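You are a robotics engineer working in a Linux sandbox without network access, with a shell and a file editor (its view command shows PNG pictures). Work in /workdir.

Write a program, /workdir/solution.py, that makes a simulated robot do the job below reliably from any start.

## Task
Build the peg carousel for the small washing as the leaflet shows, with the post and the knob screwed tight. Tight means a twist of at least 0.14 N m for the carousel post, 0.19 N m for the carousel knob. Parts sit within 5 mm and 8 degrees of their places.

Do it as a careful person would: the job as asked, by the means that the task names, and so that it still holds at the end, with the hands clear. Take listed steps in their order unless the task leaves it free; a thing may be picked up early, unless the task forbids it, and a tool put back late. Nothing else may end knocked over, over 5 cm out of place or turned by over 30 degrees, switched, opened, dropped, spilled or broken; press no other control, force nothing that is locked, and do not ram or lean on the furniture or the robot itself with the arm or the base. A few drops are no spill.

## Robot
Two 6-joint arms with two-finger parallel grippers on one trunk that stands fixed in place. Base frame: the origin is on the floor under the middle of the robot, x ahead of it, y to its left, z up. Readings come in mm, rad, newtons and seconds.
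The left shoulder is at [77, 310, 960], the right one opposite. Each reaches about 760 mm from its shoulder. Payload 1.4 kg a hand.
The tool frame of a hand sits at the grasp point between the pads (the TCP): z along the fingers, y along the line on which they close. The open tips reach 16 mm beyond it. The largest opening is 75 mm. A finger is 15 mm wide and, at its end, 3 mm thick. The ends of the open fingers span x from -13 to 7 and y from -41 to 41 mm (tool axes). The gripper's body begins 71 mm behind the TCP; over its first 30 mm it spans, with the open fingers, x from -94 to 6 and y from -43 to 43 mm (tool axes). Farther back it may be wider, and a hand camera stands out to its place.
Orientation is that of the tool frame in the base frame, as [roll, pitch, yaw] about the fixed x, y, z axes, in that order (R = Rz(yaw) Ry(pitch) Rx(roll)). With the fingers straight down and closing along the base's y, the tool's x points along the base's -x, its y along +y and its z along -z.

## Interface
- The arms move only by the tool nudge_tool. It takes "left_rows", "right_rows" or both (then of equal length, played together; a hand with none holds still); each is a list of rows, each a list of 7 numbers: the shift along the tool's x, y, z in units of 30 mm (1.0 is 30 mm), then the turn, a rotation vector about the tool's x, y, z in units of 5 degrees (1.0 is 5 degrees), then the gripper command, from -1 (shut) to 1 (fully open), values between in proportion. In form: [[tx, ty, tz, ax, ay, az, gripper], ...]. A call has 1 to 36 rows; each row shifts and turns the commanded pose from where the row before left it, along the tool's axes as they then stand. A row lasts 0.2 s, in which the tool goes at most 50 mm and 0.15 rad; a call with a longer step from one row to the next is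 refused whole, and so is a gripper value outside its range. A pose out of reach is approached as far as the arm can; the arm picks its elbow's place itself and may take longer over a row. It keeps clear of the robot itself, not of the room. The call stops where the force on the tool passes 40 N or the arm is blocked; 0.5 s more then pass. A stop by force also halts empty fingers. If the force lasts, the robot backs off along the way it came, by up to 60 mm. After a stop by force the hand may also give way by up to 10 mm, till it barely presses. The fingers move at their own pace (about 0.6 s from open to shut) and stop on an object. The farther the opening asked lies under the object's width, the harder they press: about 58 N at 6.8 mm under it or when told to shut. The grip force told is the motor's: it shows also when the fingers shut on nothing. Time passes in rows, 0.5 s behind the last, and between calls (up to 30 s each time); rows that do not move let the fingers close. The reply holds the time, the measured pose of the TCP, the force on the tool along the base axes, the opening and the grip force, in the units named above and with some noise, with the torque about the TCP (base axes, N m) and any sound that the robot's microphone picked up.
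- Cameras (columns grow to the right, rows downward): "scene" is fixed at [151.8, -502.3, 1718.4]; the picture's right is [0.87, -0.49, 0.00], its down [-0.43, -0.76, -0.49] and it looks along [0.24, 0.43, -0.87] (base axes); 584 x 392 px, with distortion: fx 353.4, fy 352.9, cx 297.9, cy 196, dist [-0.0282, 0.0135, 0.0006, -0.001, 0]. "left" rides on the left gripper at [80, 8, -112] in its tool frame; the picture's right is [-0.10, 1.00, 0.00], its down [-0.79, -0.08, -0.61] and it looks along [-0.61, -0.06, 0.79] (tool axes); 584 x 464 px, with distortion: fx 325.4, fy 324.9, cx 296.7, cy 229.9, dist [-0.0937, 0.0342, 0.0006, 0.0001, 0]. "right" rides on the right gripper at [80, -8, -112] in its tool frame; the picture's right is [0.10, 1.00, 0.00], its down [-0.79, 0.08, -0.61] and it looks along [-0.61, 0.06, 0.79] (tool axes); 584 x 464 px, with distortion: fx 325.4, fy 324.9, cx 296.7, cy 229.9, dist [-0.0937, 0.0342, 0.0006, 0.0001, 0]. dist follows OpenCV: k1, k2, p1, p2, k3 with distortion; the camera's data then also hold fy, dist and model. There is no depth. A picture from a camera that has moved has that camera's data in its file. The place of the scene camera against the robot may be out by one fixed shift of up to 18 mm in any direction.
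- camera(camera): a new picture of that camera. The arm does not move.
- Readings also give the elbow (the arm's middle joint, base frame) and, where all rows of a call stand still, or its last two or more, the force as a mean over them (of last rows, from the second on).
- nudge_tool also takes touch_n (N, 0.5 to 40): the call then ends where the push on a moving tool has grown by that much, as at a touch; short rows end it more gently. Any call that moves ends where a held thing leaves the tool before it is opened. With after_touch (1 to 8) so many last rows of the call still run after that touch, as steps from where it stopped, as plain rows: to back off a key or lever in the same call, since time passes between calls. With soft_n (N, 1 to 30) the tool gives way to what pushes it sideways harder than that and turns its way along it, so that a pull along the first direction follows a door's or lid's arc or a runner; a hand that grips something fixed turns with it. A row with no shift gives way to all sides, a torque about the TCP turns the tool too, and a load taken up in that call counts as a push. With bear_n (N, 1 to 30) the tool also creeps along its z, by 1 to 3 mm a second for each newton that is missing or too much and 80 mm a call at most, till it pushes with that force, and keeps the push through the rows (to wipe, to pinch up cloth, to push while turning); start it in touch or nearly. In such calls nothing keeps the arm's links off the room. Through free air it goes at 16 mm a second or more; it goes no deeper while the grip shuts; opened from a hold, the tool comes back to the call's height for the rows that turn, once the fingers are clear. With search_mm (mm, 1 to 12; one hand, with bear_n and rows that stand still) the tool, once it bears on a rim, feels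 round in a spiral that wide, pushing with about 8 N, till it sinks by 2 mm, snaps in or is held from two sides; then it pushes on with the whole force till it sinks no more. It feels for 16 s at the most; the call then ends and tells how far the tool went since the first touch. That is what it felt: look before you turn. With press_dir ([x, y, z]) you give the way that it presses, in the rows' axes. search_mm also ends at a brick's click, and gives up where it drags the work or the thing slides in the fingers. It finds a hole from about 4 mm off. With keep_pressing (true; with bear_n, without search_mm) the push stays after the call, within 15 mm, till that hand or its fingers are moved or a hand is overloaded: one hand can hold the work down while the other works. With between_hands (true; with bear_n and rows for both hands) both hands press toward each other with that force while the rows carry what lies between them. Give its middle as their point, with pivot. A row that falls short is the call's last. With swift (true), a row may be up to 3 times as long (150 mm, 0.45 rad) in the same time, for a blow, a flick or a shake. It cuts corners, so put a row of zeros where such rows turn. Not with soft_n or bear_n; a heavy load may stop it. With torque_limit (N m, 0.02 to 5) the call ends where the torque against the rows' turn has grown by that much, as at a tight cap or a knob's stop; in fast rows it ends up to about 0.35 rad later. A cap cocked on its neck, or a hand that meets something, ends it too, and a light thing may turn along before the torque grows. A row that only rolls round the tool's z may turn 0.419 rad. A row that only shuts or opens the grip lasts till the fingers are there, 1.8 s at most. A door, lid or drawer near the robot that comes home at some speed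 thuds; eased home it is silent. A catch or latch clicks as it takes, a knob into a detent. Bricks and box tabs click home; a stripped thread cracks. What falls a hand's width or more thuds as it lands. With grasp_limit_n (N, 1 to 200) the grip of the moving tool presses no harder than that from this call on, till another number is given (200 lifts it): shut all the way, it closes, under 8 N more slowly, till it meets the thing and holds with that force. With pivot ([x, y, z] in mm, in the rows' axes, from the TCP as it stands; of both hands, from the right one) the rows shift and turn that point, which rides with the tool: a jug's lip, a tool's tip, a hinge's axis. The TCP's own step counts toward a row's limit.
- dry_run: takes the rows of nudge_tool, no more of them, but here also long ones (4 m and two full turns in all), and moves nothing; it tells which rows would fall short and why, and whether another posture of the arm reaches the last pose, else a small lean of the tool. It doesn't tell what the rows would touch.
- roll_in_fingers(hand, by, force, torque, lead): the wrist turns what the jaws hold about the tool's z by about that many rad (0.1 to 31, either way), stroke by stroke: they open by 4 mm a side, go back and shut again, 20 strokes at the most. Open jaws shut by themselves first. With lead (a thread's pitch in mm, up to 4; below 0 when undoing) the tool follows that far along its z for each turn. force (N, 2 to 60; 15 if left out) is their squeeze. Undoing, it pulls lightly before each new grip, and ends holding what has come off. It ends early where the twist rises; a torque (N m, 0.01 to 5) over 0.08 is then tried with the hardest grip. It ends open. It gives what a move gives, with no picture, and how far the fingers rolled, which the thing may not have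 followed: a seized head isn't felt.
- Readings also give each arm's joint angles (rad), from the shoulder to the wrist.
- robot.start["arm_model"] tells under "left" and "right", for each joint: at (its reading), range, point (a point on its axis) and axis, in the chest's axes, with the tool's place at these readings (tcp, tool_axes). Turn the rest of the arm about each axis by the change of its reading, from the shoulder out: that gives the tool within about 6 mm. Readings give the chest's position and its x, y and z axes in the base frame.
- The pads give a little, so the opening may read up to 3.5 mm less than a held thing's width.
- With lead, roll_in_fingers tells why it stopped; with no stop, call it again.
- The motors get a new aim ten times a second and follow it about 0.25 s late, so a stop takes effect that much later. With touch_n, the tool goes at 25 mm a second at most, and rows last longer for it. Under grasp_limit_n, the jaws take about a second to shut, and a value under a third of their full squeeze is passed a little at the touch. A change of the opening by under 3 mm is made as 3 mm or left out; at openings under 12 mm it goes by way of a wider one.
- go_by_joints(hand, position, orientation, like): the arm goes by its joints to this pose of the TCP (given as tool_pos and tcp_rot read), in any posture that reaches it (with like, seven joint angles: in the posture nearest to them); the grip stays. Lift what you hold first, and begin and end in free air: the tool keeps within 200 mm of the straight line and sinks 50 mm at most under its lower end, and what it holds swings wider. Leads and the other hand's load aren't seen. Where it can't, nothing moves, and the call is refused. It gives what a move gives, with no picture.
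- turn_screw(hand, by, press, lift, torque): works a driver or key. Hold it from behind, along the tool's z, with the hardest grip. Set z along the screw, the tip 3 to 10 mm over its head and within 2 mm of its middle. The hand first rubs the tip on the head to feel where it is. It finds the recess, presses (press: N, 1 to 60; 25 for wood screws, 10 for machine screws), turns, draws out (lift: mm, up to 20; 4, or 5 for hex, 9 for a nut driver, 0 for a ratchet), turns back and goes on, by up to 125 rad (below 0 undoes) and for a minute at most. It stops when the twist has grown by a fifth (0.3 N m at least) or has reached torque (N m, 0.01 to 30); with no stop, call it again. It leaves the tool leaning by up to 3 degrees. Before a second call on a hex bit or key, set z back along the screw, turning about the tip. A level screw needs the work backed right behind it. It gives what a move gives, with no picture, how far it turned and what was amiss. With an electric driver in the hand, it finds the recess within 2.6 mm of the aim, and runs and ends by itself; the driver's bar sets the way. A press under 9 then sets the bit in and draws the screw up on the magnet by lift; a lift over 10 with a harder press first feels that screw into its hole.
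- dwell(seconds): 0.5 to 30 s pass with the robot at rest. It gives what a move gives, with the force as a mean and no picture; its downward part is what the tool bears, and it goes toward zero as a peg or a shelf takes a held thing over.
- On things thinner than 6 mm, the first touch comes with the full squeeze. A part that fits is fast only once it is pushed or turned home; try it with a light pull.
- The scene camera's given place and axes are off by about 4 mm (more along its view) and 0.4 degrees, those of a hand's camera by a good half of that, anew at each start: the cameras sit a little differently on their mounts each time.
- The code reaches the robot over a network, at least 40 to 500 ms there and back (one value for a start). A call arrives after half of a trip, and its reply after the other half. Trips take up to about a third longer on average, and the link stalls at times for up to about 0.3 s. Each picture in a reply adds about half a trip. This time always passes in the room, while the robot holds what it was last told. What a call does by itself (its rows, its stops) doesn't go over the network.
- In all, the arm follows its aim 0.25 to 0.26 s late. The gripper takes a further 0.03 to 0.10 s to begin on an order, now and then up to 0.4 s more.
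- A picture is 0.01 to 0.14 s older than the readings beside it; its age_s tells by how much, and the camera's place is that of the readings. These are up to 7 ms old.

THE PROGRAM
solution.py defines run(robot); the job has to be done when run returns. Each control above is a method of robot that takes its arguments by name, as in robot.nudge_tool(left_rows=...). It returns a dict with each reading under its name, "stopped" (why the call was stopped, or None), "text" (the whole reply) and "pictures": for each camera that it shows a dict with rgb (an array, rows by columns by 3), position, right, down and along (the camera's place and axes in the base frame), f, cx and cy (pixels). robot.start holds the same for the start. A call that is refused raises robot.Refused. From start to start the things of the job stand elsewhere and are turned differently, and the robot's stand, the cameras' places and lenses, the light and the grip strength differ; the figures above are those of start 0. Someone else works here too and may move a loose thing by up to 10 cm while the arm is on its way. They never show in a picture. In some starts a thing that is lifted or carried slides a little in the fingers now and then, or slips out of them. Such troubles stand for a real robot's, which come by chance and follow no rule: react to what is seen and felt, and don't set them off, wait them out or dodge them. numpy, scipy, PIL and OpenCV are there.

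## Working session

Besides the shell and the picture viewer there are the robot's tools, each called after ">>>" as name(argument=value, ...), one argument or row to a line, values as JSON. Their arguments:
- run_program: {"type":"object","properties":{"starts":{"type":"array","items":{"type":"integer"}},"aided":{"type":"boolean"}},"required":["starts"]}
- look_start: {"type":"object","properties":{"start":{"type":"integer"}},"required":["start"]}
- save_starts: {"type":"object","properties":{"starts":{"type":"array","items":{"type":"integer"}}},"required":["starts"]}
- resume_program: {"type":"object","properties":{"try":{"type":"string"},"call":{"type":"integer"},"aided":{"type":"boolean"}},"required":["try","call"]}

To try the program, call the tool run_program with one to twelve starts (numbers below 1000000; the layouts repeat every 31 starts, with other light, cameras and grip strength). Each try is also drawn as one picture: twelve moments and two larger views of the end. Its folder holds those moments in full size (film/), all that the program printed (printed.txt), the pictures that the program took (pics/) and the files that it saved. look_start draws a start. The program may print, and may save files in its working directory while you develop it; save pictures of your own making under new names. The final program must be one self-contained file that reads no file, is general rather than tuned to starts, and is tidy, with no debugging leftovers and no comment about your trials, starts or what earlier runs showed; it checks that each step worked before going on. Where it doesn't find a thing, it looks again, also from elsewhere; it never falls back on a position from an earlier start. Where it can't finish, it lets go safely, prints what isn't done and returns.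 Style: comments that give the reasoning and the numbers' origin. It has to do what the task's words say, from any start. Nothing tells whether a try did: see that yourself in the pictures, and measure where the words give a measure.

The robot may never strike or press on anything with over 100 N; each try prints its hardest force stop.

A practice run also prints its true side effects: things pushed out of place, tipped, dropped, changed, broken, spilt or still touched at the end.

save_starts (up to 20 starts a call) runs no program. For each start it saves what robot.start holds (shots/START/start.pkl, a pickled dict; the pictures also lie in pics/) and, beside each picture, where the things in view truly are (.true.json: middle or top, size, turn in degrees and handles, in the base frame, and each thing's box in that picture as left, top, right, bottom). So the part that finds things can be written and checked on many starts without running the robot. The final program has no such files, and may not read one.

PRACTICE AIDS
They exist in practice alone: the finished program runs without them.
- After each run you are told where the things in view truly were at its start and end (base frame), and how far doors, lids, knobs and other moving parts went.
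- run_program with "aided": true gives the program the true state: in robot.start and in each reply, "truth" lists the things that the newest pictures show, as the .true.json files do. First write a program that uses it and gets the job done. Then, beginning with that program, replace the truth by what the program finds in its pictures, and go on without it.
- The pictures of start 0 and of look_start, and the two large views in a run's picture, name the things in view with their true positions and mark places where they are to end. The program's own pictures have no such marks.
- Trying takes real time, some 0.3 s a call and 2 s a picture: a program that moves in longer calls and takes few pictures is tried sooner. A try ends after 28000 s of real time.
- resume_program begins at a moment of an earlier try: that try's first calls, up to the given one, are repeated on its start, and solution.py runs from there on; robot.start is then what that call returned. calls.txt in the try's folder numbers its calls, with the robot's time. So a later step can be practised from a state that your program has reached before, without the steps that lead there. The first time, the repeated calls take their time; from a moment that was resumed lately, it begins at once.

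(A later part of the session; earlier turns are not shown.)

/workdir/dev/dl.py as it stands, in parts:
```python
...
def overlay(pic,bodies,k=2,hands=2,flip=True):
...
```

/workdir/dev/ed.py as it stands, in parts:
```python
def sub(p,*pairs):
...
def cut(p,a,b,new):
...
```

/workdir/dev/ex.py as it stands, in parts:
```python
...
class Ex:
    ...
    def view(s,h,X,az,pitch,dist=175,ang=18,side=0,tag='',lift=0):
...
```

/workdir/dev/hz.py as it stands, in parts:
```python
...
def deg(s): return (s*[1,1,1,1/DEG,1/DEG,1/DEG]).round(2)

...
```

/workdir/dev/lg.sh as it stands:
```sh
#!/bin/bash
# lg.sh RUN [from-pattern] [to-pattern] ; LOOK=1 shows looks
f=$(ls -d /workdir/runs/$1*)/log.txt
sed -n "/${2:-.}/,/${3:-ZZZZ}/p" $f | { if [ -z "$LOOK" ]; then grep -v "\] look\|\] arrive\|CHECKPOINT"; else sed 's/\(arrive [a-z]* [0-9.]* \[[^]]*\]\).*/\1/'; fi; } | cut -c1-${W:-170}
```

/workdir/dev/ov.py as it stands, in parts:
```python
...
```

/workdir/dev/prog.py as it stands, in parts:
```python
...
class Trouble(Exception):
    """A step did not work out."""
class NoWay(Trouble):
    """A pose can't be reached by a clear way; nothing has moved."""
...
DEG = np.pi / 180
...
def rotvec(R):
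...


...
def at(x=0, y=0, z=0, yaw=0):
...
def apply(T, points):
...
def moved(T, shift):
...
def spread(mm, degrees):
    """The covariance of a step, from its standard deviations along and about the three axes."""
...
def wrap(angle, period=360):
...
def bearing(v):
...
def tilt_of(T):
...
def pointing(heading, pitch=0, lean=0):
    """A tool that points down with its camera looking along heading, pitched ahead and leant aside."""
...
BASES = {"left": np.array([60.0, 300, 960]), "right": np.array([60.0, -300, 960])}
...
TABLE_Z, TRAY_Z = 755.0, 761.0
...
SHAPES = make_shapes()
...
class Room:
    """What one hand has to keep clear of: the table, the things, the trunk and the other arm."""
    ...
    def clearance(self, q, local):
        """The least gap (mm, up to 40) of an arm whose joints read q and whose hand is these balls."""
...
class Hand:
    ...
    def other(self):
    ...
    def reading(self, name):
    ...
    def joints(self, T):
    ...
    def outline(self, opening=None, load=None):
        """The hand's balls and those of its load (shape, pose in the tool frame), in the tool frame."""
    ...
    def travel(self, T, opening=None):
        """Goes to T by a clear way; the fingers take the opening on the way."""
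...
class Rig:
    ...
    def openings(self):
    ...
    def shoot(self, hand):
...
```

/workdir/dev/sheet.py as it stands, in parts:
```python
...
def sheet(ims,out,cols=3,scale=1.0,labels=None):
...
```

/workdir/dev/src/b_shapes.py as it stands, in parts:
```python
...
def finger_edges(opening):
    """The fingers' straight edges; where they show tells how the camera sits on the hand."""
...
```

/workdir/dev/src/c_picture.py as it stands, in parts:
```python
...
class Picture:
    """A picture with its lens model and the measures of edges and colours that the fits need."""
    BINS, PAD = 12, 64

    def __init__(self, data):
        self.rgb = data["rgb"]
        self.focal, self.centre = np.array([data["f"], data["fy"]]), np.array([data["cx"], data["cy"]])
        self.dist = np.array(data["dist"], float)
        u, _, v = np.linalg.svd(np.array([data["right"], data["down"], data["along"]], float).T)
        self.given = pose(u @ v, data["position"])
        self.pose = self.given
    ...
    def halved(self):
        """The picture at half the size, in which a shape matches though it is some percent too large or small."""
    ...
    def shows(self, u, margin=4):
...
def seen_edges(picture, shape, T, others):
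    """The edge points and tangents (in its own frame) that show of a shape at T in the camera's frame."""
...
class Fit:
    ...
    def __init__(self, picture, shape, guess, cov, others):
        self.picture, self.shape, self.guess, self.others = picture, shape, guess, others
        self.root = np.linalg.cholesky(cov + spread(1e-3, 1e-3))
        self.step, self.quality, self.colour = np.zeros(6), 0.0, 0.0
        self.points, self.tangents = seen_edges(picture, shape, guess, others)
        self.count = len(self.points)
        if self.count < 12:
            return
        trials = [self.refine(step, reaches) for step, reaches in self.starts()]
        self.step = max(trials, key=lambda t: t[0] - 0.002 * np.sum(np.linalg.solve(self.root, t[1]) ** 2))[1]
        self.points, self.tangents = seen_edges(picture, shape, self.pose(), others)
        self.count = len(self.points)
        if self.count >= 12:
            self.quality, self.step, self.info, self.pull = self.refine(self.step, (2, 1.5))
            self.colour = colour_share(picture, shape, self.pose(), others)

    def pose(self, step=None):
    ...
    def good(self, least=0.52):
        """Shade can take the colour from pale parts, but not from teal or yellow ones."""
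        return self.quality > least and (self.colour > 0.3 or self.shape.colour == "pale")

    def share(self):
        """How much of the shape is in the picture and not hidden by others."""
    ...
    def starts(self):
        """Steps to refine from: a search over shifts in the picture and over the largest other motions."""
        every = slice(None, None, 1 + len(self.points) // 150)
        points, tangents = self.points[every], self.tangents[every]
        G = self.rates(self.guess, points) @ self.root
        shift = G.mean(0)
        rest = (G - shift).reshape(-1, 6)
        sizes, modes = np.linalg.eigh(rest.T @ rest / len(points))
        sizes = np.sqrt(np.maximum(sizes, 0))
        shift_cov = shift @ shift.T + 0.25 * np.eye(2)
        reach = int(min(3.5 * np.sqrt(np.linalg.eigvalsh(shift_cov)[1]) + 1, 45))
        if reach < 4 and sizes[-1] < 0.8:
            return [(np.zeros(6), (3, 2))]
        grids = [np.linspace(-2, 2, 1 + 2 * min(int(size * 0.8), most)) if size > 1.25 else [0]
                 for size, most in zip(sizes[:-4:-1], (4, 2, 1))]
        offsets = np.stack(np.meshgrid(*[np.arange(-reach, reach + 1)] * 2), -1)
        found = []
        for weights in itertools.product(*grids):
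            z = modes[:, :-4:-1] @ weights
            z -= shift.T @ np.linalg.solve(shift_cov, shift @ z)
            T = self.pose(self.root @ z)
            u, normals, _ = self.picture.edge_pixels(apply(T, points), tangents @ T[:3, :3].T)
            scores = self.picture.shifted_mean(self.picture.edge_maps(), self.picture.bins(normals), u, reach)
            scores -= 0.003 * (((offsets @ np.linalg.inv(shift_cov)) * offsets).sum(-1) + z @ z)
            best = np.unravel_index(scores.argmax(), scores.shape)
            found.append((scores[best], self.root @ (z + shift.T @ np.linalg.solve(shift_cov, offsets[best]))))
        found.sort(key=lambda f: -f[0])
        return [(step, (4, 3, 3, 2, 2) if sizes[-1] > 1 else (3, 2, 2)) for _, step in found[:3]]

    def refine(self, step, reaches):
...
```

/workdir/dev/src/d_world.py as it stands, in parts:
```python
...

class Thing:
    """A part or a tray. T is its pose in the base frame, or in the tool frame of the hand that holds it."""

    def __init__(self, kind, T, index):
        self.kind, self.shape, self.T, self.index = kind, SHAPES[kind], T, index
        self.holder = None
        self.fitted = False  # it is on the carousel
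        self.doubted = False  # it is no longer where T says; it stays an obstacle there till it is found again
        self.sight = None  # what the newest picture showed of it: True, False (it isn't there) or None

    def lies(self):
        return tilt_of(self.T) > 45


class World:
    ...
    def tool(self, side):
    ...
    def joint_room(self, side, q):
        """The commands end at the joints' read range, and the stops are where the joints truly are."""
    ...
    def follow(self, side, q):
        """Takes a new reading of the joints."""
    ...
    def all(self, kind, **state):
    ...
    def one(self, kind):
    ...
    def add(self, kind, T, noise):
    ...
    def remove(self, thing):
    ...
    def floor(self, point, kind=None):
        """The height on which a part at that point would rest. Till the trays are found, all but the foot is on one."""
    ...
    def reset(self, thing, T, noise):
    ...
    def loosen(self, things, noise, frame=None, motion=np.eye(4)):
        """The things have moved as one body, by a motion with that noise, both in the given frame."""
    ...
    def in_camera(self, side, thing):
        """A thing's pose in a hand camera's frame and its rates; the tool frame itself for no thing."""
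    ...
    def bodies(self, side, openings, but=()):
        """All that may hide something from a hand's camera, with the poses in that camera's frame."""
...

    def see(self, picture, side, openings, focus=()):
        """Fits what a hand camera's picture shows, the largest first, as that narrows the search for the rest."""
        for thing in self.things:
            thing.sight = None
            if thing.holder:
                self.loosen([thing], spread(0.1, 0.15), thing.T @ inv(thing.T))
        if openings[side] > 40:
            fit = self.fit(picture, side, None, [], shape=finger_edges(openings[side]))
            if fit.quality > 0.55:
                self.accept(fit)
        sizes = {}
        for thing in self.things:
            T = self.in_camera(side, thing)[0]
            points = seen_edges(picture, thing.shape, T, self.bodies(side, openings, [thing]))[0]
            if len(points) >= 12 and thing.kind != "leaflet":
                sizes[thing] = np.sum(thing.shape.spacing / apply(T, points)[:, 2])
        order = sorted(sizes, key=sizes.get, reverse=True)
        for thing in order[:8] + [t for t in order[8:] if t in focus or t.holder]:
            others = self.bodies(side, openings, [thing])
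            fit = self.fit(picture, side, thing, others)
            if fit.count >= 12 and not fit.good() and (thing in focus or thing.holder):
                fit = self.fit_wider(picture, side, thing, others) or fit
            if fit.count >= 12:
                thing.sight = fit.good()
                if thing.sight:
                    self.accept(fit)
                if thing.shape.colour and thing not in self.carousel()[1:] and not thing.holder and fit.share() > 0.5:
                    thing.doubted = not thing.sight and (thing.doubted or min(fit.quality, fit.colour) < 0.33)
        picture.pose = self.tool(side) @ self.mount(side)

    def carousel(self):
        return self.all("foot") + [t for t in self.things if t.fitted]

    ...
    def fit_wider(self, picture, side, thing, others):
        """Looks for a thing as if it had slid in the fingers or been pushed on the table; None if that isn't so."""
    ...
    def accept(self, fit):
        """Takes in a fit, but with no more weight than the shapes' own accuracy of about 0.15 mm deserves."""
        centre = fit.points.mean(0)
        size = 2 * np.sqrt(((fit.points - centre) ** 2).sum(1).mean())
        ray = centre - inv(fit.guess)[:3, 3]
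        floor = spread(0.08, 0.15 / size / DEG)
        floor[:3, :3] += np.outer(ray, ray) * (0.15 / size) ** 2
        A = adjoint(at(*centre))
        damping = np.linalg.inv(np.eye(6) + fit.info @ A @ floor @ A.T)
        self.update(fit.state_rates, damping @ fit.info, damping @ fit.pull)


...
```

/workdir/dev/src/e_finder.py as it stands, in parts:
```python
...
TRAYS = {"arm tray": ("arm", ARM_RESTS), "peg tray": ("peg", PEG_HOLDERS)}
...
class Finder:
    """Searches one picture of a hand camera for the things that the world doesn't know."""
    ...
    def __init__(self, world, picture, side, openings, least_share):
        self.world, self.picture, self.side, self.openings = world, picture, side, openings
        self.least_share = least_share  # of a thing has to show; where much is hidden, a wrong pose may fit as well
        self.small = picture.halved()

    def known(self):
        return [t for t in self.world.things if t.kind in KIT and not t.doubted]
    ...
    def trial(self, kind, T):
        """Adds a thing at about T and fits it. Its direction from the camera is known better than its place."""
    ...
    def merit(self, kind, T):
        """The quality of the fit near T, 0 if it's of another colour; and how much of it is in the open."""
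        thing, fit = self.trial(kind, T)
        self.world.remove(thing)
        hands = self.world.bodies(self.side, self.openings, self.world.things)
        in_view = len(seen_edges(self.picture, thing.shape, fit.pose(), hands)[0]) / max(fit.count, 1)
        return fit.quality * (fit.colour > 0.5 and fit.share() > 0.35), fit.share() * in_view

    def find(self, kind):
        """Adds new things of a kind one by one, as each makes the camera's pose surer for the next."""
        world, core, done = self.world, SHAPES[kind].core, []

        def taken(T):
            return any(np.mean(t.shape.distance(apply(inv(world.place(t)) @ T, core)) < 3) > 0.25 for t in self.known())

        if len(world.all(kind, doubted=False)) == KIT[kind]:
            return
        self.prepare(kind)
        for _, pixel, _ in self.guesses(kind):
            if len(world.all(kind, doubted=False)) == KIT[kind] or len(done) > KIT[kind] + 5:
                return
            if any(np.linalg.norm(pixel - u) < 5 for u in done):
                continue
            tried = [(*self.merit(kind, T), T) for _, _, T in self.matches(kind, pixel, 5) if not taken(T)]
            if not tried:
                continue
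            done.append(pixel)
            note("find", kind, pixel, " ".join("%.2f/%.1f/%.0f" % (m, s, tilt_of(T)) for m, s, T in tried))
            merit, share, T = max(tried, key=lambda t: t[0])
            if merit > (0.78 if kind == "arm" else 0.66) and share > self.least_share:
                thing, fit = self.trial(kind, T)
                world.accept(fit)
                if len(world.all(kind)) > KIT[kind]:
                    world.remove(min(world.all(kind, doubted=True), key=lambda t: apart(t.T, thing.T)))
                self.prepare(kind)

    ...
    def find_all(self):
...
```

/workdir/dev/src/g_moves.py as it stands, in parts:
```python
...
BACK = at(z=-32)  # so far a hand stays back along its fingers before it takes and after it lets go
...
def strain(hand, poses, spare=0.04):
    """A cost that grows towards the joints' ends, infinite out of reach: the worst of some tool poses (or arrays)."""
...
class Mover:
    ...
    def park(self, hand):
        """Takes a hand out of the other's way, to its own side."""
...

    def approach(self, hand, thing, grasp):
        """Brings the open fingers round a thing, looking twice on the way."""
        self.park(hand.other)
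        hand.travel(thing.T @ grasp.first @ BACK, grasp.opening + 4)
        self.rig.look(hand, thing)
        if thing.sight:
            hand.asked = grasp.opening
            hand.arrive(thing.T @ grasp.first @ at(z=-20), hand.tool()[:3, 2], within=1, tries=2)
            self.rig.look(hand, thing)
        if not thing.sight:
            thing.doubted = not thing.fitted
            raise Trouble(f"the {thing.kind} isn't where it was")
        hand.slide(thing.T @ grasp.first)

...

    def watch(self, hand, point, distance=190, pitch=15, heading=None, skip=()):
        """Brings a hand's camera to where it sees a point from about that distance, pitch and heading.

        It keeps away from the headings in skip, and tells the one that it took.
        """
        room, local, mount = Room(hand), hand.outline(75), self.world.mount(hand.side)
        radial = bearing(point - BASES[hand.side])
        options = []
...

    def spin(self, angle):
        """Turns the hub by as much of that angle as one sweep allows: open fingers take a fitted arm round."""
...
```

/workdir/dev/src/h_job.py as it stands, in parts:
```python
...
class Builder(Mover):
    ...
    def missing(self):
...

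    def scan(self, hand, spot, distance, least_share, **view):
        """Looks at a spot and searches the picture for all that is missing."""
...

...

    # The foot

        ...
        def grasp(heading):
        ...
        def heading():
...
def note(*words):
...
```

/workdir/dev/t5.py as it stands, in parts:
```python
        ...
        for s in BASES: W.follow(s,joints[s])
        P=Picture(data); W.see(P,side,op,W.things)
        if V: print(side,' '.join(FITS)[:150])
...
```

```bash
cd /workdir/dev; cat > q.py <<'E'
from hz import *
M,n=pickle.load(open('/workdir/runs/028_start1/ck_fail.pkl','rb')); W=M.world
h=M.hands['right']; room=Room(h); q=W.joints['right']
print(q/DEG,h.tool()[:3,3],W.joints['left']/DEG,M.hands['left'].tool()[:3,3],h.reading('opening'))
for op in (30,75):
    loc=h.outline(op); print(op,room.clearance(q,loc),Room(h,other=False).clearance(q,loc),Room(h,W.things).clearance(q,loc))
T=pose(pointing(-20,15)[:3,:3],(270,-400,1020)); print(room.clearance(h.joints(T),loc),h.joints(T)/DEG)
for up in (0,10,35,80):
  for inw in (0,50):
    T=h.tool(); out=(T[:3,3]-BASES['right'])*[1,1,0]; T=moved(T,up*UP-inw*out/np.linalg.norm(out)); qq=h.joints(T); print(up,inw,(qq/DEG).round(),W.joint_room('right',qq).round(2),room.clearance(qq,loc))
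E
python3 q.py
```

```text
[56.01 35.13 54.23 68.05 -6.04 -9.52] [335.43  69.56 992.97] [-57.77 -30.88 138.2   38.11  19.42  27.71] [217.69 117.7  953.19] 29.6
30 6.772483945496853 6.772483945496853 13.780780594983423
75 8.705052963782855 29.26941763390835 8.705052963782855
40.0 [-26.17 -14.31 106.49  70.09   0.88  11.09]
0 0 [ 56.  35.  54.  68.  -6. -10.] 0.28 8.753566271534886
0 50 [ 56.  22.  75.  61.  -6. -10.] 0.4 -14.728696526653096
10 0 [ 56.  36.  50.  71.  -6. -10.] 0.23 6.657331667621644
10 50 [ 56.  22.  72.  64.  -6. -10.] 0.36 -19.94589447829235
35 0 [56. 40. 38. 80. -6. -9.] 0.08 12.620800699508777
35 50 [ 56.  23.  64.  70.  -6. -10.] 0.25 -10.169062821045063
80 0 [56. 48. 13. 96. -6. -9.] -0.26 30.05258662474067
80 50 [ 56.  29.  44.  84.  -6. -10.] 0.0 13.977946347890306
```

```bash
cd /workdir/dev; cp -r src src_028; cat > e1.py <<'E'
from ed import *
sub('c_picture.py','BINS, PAD = 12, 64','BINS, PAD = 12, 96',
'''        self.step, self.quality, self.colour = np.zeros(6), 0.0, 0.0
''','''        self.step, self.quality, self.colour, self.reach = np.zeros(6), 0.0, 0.0, 0
''',
'''        """Shade can take the colour from pale parts, but not from teal or yellow ones."""
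        return self.quality > least and (self.colour > 0.3 or self.shape.colour == "pale")''',
'''        """A wide search finds more by chance. Shade can take the colour from pale parts, but not from others."""
        wide = np.clip((self.reach - 8) / 12, 0, 1)
        return self.quality > max(least, 0.52 + 0.13 * wide) and (self.colour > 0.3 + 0.3 * wide or self.shape.colour == "pale")''',
'reach = int(min(3.5 * np.sqrt(np.linalg.eigvalsh(shift_cov)[1]) + 1, 45))','self.reach = reach = int(min(3.5 * np.sqrt(np.linalg.eigvalsh(shift_cov)[1]) + 1, 70))')
cut('d_world.py','    def see(self','    def carousel','''    def see(self, picture, side, openings, focus=(), most=8):
        """Fits the things in focus, those held and so many of the largest that a hand camera's picture shows."""
        for thing in self.things:
            thing.sight = None
            if thing.holder:
                self.loosen([thing], spread(0.08, 0.08), np.eye(4))
        if openings[side] > 40:
            fit = self.fit(picture, side, None, [], shape=finger_edges(openings[side]))
            if fit.quality > 0.55:
                self.accept(fit)
        sizes = {}
        for thing in self.things:
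            T = self.in_camera(side, thing)[0]
            points = seen_edges(picture, thing.shape, T, self.bodies(side, openings, [thing]))[0]
            if len(points) >= 12 and np.linalg.norm(T[:3, 3]) < (600 if thing.kind in UNMISTAKABLE else 470):
                sizes[thing] = np.sum(thing.shape.spacing / apply(T, points)[:, 2]) * (thing.kind != "leaflet")
        order = sorted(filter(sizes.get, sizes), key=sizes.get, reverse=True)
        order = order[:most] + [t for t in order[most:] if t in focus or t.holder]
        # Each fit narrows the search for the next, so those that might take a neighbour for themselves come last.
        for thing in sorted(order, key=lambda t: t.kind not in UNMISTAKABLE):
            others = self.bodies(side, openings, [thing])
            fit = self.fit(picture, side, thing, others)
            if fit.count >= 12 and not fit.good() and (thing in focus or thing.holder):
                fit = self.fit_wider(picture, side, thing, others) or fit
            if fit.count >= 12:
                thing.sight = fit.good(0.7 if thing.doubted else 0)
                if thing.sight:
                    self.accept(fit)
                if thing.shape.colour and thing not in self.carousel()[1:] and not thing.holder and fit.share() > 0.5:
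                    thing.doubted = not thing.sight and (thing.doubted or min(fit.quality, fit.colour) < 0.33)
        picture.pose = self.tool(side) @ self.mount(side)

''')
sub('d_world.py','class Thing:','UNMISTAKABLE = ("foot", "dish", "hub", "disc")  # large, and there is only one of each\n\n\nclass Thing:',
'''        floor[:3, :3] += np.outer(ray, ray) * (0.15 / size) ** 2
''','''        # The post's distance would rest on its width alone, which blur and shade change by some percent.
        floor[:3, :3] += np.outer(ray, ray) * (0.06 if fit.shape is SHAPES["post"] else 0.15 / size) ** 2
''')
sub('e_finder.py','''        self.small = picture.halved()
''','''        self.small = picture.halved()
        self.hints = []  # places where something may be that has to be seen from nearer or from another side
''')
cut('e_finder.py','''            merit, share, T = max(tried''','''                thing, fit = self.trial(kind, T)
                world.accept''','''            merit, share, T = max(tried, key=lambda t: t[0] - 0.03 * (tilt_of(t[2]) > 5))  # most parts stand upright
            middle = apply(T, SHAPES[kind].middle)
            sure = merit > 0.66 and np.linalg.norm(middle - self.small.pose[:3, 3]) < (560 if kind in UNMISTAKABLE else 460)
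            if kind == "arm":  # its long bar matches in any pose, so the best one has to stand out
                rival = max((m for m, _, other in tried if np.linalg.norm(rotvec(T[:3, :3].T @ other[:3, :3])) > 0.5), default=0)
                sure = sure and merit > max(0.77, rival + 0.06)
            if not sure or share < self.least_share:
                self.hints += [middle] if merit > 0.5 else []
            else:
''')
cut('h_job.py','''    def scan(self''','''    # The foot''','''    def scan(self, hand, spot, distance, least_share, heading):
        """Looks at a spot and searches the picture for all that is missing; tells where it isn't sure."""
        try:
            if abs(hand.other.tool()[1, 3] - spot[1]) < 330:
                self.make_way(hand)
            self.watch(hand, np.array([*spot[:2], TRAY_Z + 15]), distance, 0, heading)
        except NoWay:
            return []
        picture = self.rig.shoot(hand)
        self.world.see(picture, hand.side, self.rig.openings(), most=30)
        finder = Finder(self.world, picture, hand.side, self.rig.openings(), least_share)
        finder.find_all()
        note("missing", self.missing(), np.array(finder.hints).round())
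        return finder.hints

    def explore(self, hand, kinds, spots, least_share=0.8):
        """Views these spots, and from nearer whatever they hint at, till none of kinds is missing."""
        followed = []
        for spot in spots:
            distance = 280
            while spot is not None and set(kinds) & set(self.missing()):
                ahead = least_share > 0.7 and distance == 280  # the first views show the parts' long sides
                hints = self.scan(hand, spot, distance, least_share, 0 if ahead else None)
                hints = [p for p in hints if np.linalg.norm(p - BASES[hand.side]) < 650
                         and all(np.linalg.norm(p - q) > 60 for q in followed)]
                spot, distance = next(iter(hints), None), 210
                followed += hints[:1]

    def survey(self):
        """The hands keep over the post's height till it is found, as all other parts are low."""
        world, left, right = self.world, self.hands["left"], self.hands["right"]
        self.explore(right, ("dish", "hub", "disc", "peg", "post", "foot"), self.SPOTS["right"])
        if world.one("post"):
            world.charted = TABLE_Z + 80
            self.fence()
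        if world.one("foot"):  # seen by both hands, it ties their errors together
            self.scan(left, world.one("foot").T[:3, 3], 260, 0.8, 0)
        self.explore(left, ("arm", "knob", "foot"), self.SPOTS["left"])
        for hand in (left, right):
            self.explore(hand, self.missing(), self.SPOTS[hand.side], 0.5)
        if not all(world.one(kind) for kind in ("foot", "post", "peg tray")):
            raise Trouble("not found: " + ", ".join(self.missing()))
        self.fence()
        world.charted = TABLE_Z

    def fence(self):
        """The leaflet stands behind the foot, beyond the trays; a wall along their far edges keeps the hands off it."""
        world = self.world
        far = max(apply(t.T, t.shape.corners)[:, 0].max() for t in world.things if t.kind in (*TRAYS, "foot"))
        T = at(far + 5, world.one("foot").T[1, 3] if world.one("foot") else 200, TABLE_Z)
        world.reset(world.one("leaflet") or world.add("leaflet", T, np.zeros((6, 6))), T, np.zeros((6, 6)))

    def search(self):
        """Finds again what was moved or dropped: round where it was last, then all over the table."""
        world = self.world
        for thing in [t for t in world.things if t.doubted]:
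            spot = thing.T[:3, 3]
            nearer = sorted(self.hands.values(), key=lambda h: np.linalg.norm(spot - BASES[h.side]))
            for hand, turned in ((nearer[0], 0), (nearer[0], 50), (nearer[0], -50), (nearer[1], 0)):
                if thing in world.things and thing.doubted:
                    hints = self.scan(hand, spot, 270, 0.7, bearing(spot - BASES[hand.side]) + turned)
                    self.explore(hand, [thing.kind], hints[:1], 0.6)
            for hand in nearer:
                self.explore(hand, [thing.kind], self.SPOTS[hand.side], 0.5)
        for thing in [t for t in world.things if t.doubted]:
            world.remove(thing)

''')
sub('g_moves.py','''    def approach(self, hand, thing, grasp):''','''    def make_way(self, hand):
        """Parks the other hand; this one goes first where it is in the way of that."""
        try:
            self.park(hand.other)
        except NoWay:
            self.park(hand)
            self.park(hand.other)

    def approach(self, hand, thing, grasp):''','''        self.park(hand.other)
        hand.travel(thing.T @ grasp.first @ BACK''','''        self.make_way(hand)
        hand.travel(thing.T @ grasp.first @ BACK''')
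sub('h_job.py','self.park(hand.other)','self.make_way(hand)')
cut('g_moves.py','    def watch(self','    def spin(self','''    def watch(self, hand, point, distance=190, pitch=15, heading=None, across=None):
        """Brings a hand's camera to where it sees a point from about that distance, pitch and heading.

        Given the direction of an earlier view (across), it looks crosswise to that. It tells its own direction.
        """
        room, local, mount = Room(hand), hand.outline(75), self.world.mount(hand.side)
        radial = bearing(point - BASES[hand.side])
        options = []
        for turned, tipped, far, angle in itertools.product(range(-105, 106, 15), range(0, 51, 10), (1, 1.25, 1.6, 2.2), (15, 30)):
            # Up to 35 degrees from the fingers' direction, the gripper doesn't hide what the camera looks at.
            ray = np.array([-np.sin(angle * DEG), 0, np.cos(angle * DEG)])
            T = at(*point) @ pointing(radial + turned, tipped) @ at(*-mount[:3, 3] - far * distance * ray)
            cost = strain(hand, [T]) + 0.7 * abs(tipped + angle - 20 - pitch) + 70 * far
            if across is None:
                cost += 0.6 * abs(wrap(radial + turned - (radial if heading is None else heading)))
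            else:
                cost += 200 * (across @ T[:3, :3] @ ray) ** 2
            options.append((cost, T, T[:3, :3] @ ray))
        clear = (view for cost, *view in sorted(options, key=lambda o: o[0])
                 if cost < np.inf and room.clearance(hand.joints(view[0]), local) > 20)
        for T, ray in itertools.islice(clear, 6):
            with contextlib.suppress(NoWay):
                hand.travel(T, 75)
                return ray
        raise NoWay("no camera can get a view")

''')
E
python3 e1.py; python3 build.py; sed -i 's/W.see(P,side,op,W.things)/W.see(P,side,op,most=30)/' t5.py; python3 t5.py 0 12 028_start1 028_start9 027_start2 028_start0
```

```text
027_start2 33s [14, 5, 3, 1, 1, 1, 1, 1, 1, 1] arm:5 arm:6 arm:5 arm:6 foot:5 arm tray dish:6 peg:4 peg:4 peg:5 peg:4 peg:4 hub:5 disc:6 peg tray post arm:8 knob peg:5
028_start0 40s [18, 9, 5, 2, 2, 2, 2] arm:31 arm:26 dish:9 peg:7 peg:6 peg:6 peg:6 peg:5 hub:6 disc:7 peg tray arm:25 arm:26 knob arm tray peg:7 foot:8 post
028_start1 24s [15, 6, 3, 1, 1, 0] arm:16 arm(10):18 arm:19 arm:17 arm(92):19 dish:19 peg:8 peg:12 peg:11 peg:13 hub:15 disc:19 foot:15 peg tray post arm:18 knob arm tray peg:15 peg:10
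028_start9 46s [14, 5, 3, 3, 3, 3, 3, 3, 3, 3, 3, 3] arm:4 arm:4 arm:4 arm:4 foot:3 arm tray dish:3 peg:2 peg:2 peg:2 peg:2 peg:2 disc:2 peg tray post arm:4 knob
```

```bash
cd /workdir/dev; python3 t5.py 1 12 028_start9 | grep -v "find [a-z]* \[.*\] 0.[0-4][0-9]/[0-9.]*/0$" | grep -v "find arm" | cut -c1-130 | head -40; cp /workdir/v/a.png /workdir/v/b.png; python3 t5.py 1 7 028_start0 | grep -v "find" | cut -c1-170
```

```text
left fing 0.87/6.4
    find knob [178  87] 0.81/1.0/0
    find foot [81 79] 0.91/1.0/0
    tray arm tray [432.76 557.52] -94.98824236141168 4 4 0.5111905942192381
    tray arm tray [388.93 561.34] -94.98824236141168 4 4 0.608640384003758
    tray arm tray [345.1  565.17] -94.98824236141168 4 4 0.8387391660022707
right fing 0.94/5.0
    find dish [176  85] 0.67/1.0/0
    find peg [193  45] 0.81/1.0/0 0.46/1.0/85 0.38/1.0/84
    find peg [206  12] 0.76/0.7/0 0.34/0.8/85 0.36/0.8/84
    find peg [210  73] 0.80/1.0/0 0.46/1.0/85 0.41/1.0/84
    find peg [240  20] 0.68/1.0/0 0.35/1.0/85 0.38/1.0/84
    find peg [221  45] 0.83/1.0/0 0.41/1.0/85 0.31/1.0/84
    find peg [185  64] 0.82/1.0/0 0.35/1.0/85 0.51/1.0/84
    find disc [141  55] 0.79/1.0/0
    tray peg tray [246.31  66.48] 90.78997925225245 5 5 0.7527846625484202
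    tray peg tray [372.47 -59.79] -89.21002074774755 5 7 0.7475888685105925
    find post [122  71] 0.42/1.0/90 0.41/1.0/90
    find post [128 107] 0.84/1.0/0 0.59/1.0/90 0.53/1.0/90
left fing 0.93/0.1 foot 0.84/10.5 arm 0.96/0.4
    find knob [182  42] 0.80/1.0/0
right fing 0.95/0.0 dish 0.82/17.3 foot 0.52/16.0 disc 0.87/0.9 post 0.77/0.6 peg t 0.70/0.4 peg 0.58/0.7 peg 0.76/0.0
left fing 0.82/0.0 dish 0.85/8.4 foot 0.87/0.8 disc 0.82/4.4 peg 0.87/0.3 peg 0.85/0.2
right fing 0.82/0.0 dish 0.77/4.7 foot 0.85/1.0 disc 1.00/0.1 peg t 0.77/0.4 post 0.76/0.5 peg 0.70/0.1 peg 0.69/0.1 peg 0.76/0.1
left fing 0.86/0.0 foot 0.91/3.2 arm 0.95/0.7 arm 0.96/0.2 arm 0.95/0.1 arm 0.93/0.3 arm 0.96/0.1 arm t 0.52/0.1
right fing 0.96/0.0 dish 0.74/6.0 disc 0.78/0.5 peg t 0.79/0.1 peg 0.85/0.0 peg 0.80/0.1 peg 0.82/0.0
left fing 0.79/0.0 foot 0.90/1.1 arm 0.95/0.2 arm 0.93/0.1 arm t 0.29/0.0
right fing 0.96/0.0 dish 0.85/7.1 disc 0.72/0.3 peg t 0.75/0.1 post 0.64/0.3 peg 0.78/0.0
left fing 0.84/0.0 foot 0.67/0.9 dish 0.80/0.6 arm 0.91/0.9
right fing 0.77/0.0 dish 0.72/6.4 disc 0.75/1.0 foot 0.84/1.2 peg t 0.78/0.1 peg 0.78/0.1 peg 0.72/0.0 peg 0.78/0.0 peg 0.79/0.0 p
    find peg [134  12] 0.77/0.8/0 0.40/0.9/85 0.40/0.9/84
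028_start9 46s [14, 5, 3, 3, 3, 3, 3, 3, 3, 3, 3, 3] arm:4 arm:4 arm:4 arm:4 foot:3 arm tray dish:3 peg:2 peg:2 peg:2 peg:2 peg:2 
left fing 0.84/1.3
right fing 0.96/3.7
    tray peg tray [451.31 -15.18] -1.9566045984973486 4 6 0.4117496598891446
    tray peg tray [449.2  -77.14] -1.9566045984973486 4 8 0.4406791393867313
    tray peg tray [363.73 -41.38] 78.65094065790746 4 5 0.5305796555421232
    tray peg tray [293.21 -38.99] 88.04339540150265 4 4 0.5476353481489918
    tray peg tray [355.17 -41.11] 88.04339540150266 4 5 0.748914700264688
    tray peg tray [ 317.02 -197.1 ] 178.04339540150264 4 5 0.47089251513656183
    tray peg tray [ 319.14 -135.13] 178.04339540150264 4 5 0.4441145838568121
    tray peg tray [ 460.51 -191.36] -101.34905934209254 4 8 0.3192702680295498
    tray peg tray [ 475.13 -173.28] -91.95660459849735 4 8 0.802019273555906
    tray peg tray [ 413.16 -171.17] -91.95660459849735 4 8 0.46885227304382204
left fing 0.76/0.1
    tray arm tray [459.87 461.59] -80.58505420960589 4 5 0.4967356702084754
    tray arm tray [416.47 454.39] -80.58505420960589 4 4 0.32528292547816295
right fing 0.95/0.0 dish 0.87/7.7 disc 0.81/0.7 peg t 0.77/1.3 peg 0.89/0.4 peg 0.73/0.2 peg 0.70/0.2
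left fing 0.76/0.0 foot 0.56/32.1 arm 0.74/29.1
right fing 0.88/0.0 dish 0.78/1.5 foot 0.86/0.8 disc 0.82/0.1 peg t 0.83/0.1 peg 0.90/0.0 peg 0.85/0.1 peg 0.78/0.1 peg 0.84/0.1 peg 0.71/0.0
right fing 0.96/0.0 hub 0.82/1.2 dish 0.76/0.5 disc 0.76/0.1 peg 0.81/0.3 peg 0.81/0.1 peg 0.80/0.1
028_start0 41s [18, 9, 5, 2, 2, 2, 2] arm:31 arm:26 dish:9 peg:7 peg:6 peg:6 peg:6 peg:5 hub:6 disc:7 peg tray arm:25 arm:26 knob arm tray peg:7 foot:8 post
```

View /workdir/v/b.png

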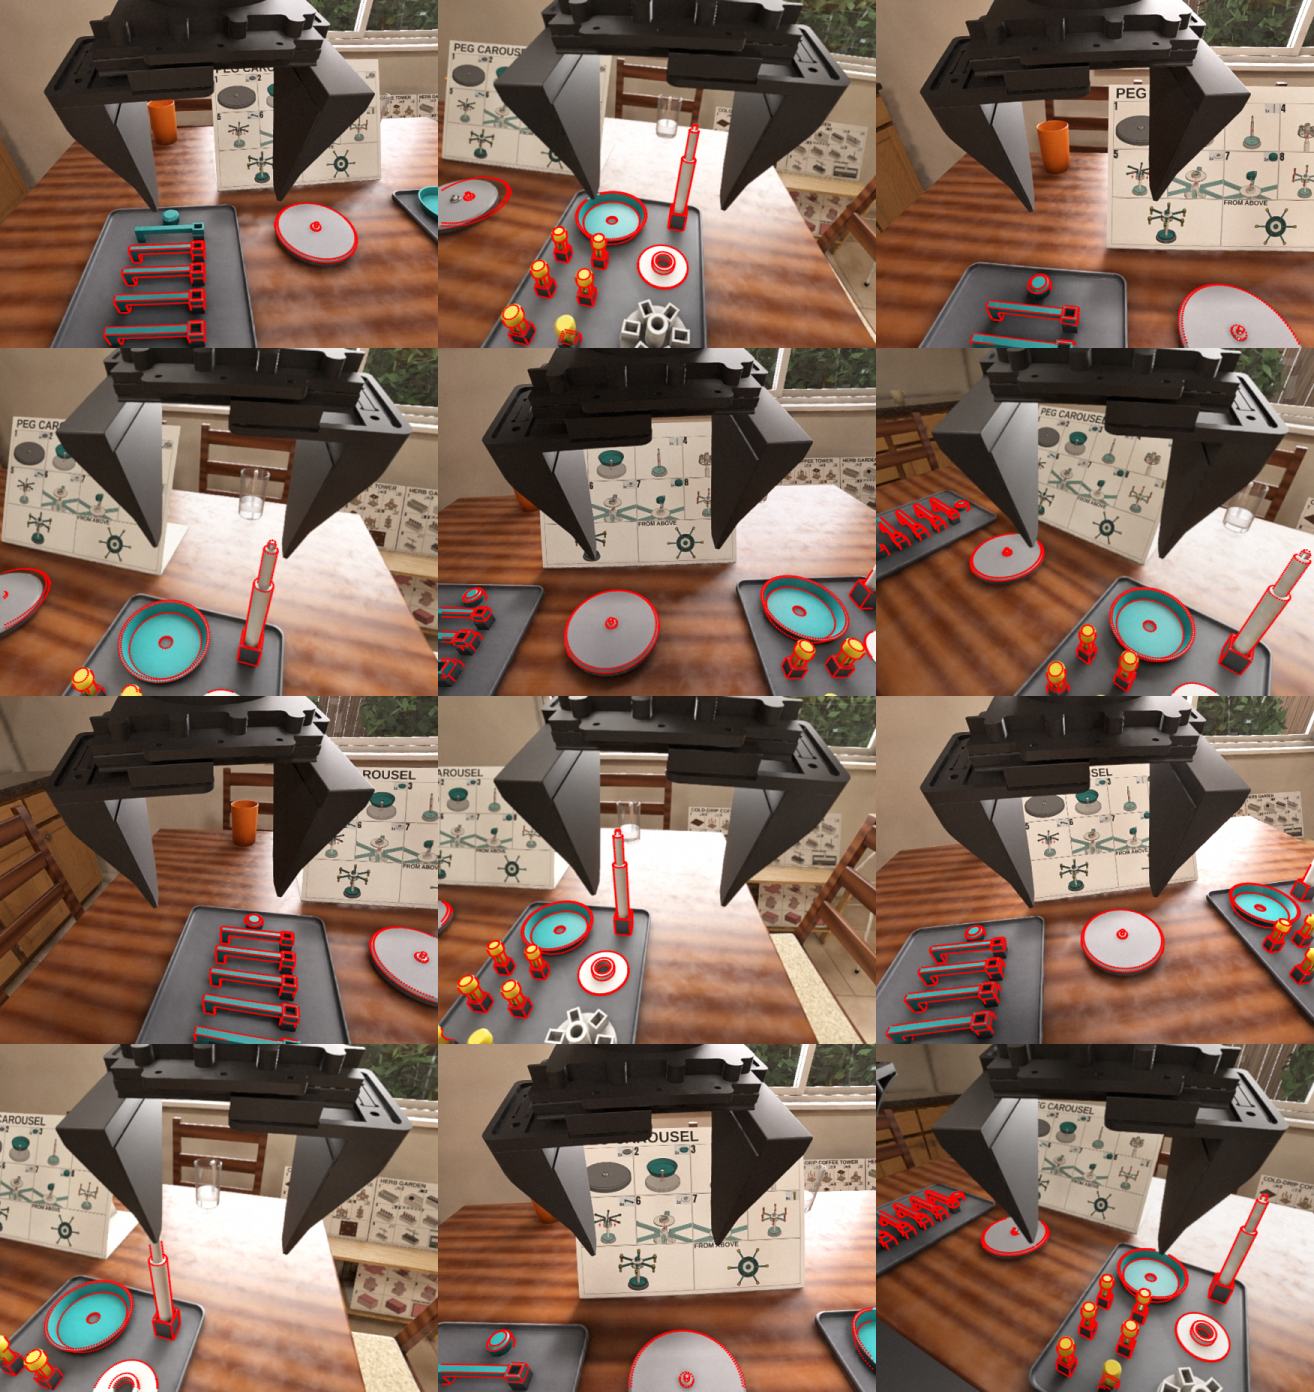

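```bash
cd /workdir/dev; cat > q.py <<'E'
from hz import *
class FakeRobot:
    def __init__(s,st): s.start=st; s.truth=st['truth']
prog.note=lambda *a:0
st,raw=pickle.load(open('/workdir/runs/028_start0/raw.pkl','rb')); R=Rig(FakeRobot(st)); W=R.world
for k in (1,3):
    side,data,joints,op=raw[k]
    for s in BASES: W.follow(s,joints[s])
    P=Picture(data); W.see(P,side,op,most=30); Finder(W,P,side,op,0.8).find_all()
side,data,joints,op=raw[4]
for s in BASES: W.follow(s,joints[s])
P=Picture(data); foot=W.one('foot'); ims=[overlay(P,W.bodies(side,op),1)]
T,r=W.in_camera(side,foot); print(np.sqrt(np.diag(r@W.cov@r.T))/[1,1,1,DEG,DEG,DEG])
f=W.fit(P,side,foot,W.bodies(side,op,[foot])); print(f.quality,deg(f.step),f.reach)
for stp,re in f.starts(): print(deg(stp),f.refine(stp,re)[0])
W.see(P,side,op,most=30); print(FITS); ims.append(overlay(P,W.bodies(side,op),1)); print(deg(np.r_[W.errors['left'][6:9],W.errors['left'][3:6]]))
sheet(ims,'/workdir/v/a.png',2,0.8)
E
python3 q.py
```

```text
[32.34 25.41 22.94  2.65  3.6   2.61]
0.8382556810540003 [21.24 -5.38 26.61  0.92 -5.56 -2.14] 70
[31.01 -8.27 12.16 -0.16 -2.91 -1.34] 0.8345587355212013
[29.87 -8.17 13.59 -1.08 -2.76  0.64] 0.8387091766170495
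[27.68 -7.53 16.39  0.05 -3.08 -1.86] 0.8332304090117076
['fing 0.73/1.3', 'foot 0.83/34.5']
[12.16  4.86  3.1   2.92 -1.36  2.71]
```

View /workdir/v/a.png

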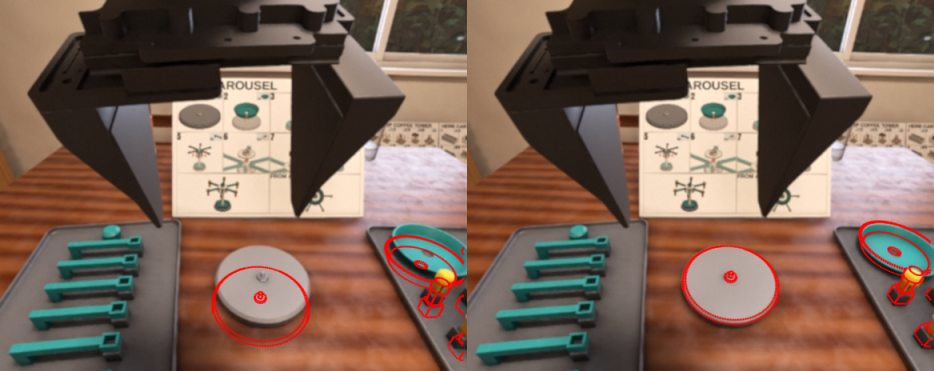

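```bash
cd /workdir/dev; LOOK=1 W=150 ./lg.sh 028_start9 "150 277s" "Traceback" | grep -v "\] find" | head -30;  python3 ov.py 028_start9 4 0.55 54 55 56 57
```

```text
[150 277s] look 51 left fing 0.96/0.0 dish 0.83/0.3 foot 0.83(c0.5)/0.0 peg t 0.76/0.0 hub 0.72/0.1 post* 0.91/1.0 peg 0.83/0.0 peg 0.81/0.0 disc 0.72
[150 277s] aligned [-1.    0.64  5.63]
[152 278s] look 52 left fing 0.96/0.0 dish 0.83/0.3 foot 0.81(c0.4)/0.1 peg t 0.74/0.1 hub 0.73/0.1 peg 0.83/0.0 peg 0.81/0.0 post* 0.64/3.2 peg 0.74/
[152 278s] lowered to -1.5 [-1.77  1.9  12.33] [0.0, -0.3, 14.4]
[156 285s] arrive right 55.39 [62. 41. 59. 46. -2. -5.]
[157 285s] look 53 left fing 0.96/0.0 dish 0.77/0.2 foot 0.79(c0.4)/0.1 peg t 0.71/0.1 hub 0.72/0.1 peg 0.84/0.0 peg 0.64/0.0 disc 0.22/0.0 peg 0.67/0
[160 290s] TEXT ['stops so far: 1', 'stopped in row 3 (right hand): the arm was blocked (hand on the other arm); the commanded pose is now the measure
[160 290s] TROUBLE the hand met something
[161 292s] TEXT ['stops so far: 1'] 
[162 292s] look 54 right arm 0.68/8.7 arm 0.74/0.6 arm t 0.27/0.8 arm 0.75/0.3 arm 0.73/0.4 post* 0.07/0.0 post* 0.36/4.5 arm 0.81/0.6 knob 0.77/0.2
[162 292s] TROUBLE the post sits so in the fingers that it can't be brought in
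[163 292s] look 55 right arm 0.71/0.3 arm 0.76/0.1 arm t 0.36/0.4 arm 0.77/0.1 arm 0.74/0.1 arm 0.82/0.2 knob 0.79/0.1
[164 294s] TEXT ['stops so far: 1'] 
[165 301s] TEXT ['stops so far: 1'] 
[166 301s] look 56 right 
[167 302s] TEXT ['the right wrist leant on something, up to 21 N', 'stops so far: 2', 'stopped in row 3 (right hand): the arm was blocked (hand on som
[167 302s] Traceback (most recent call last):
```

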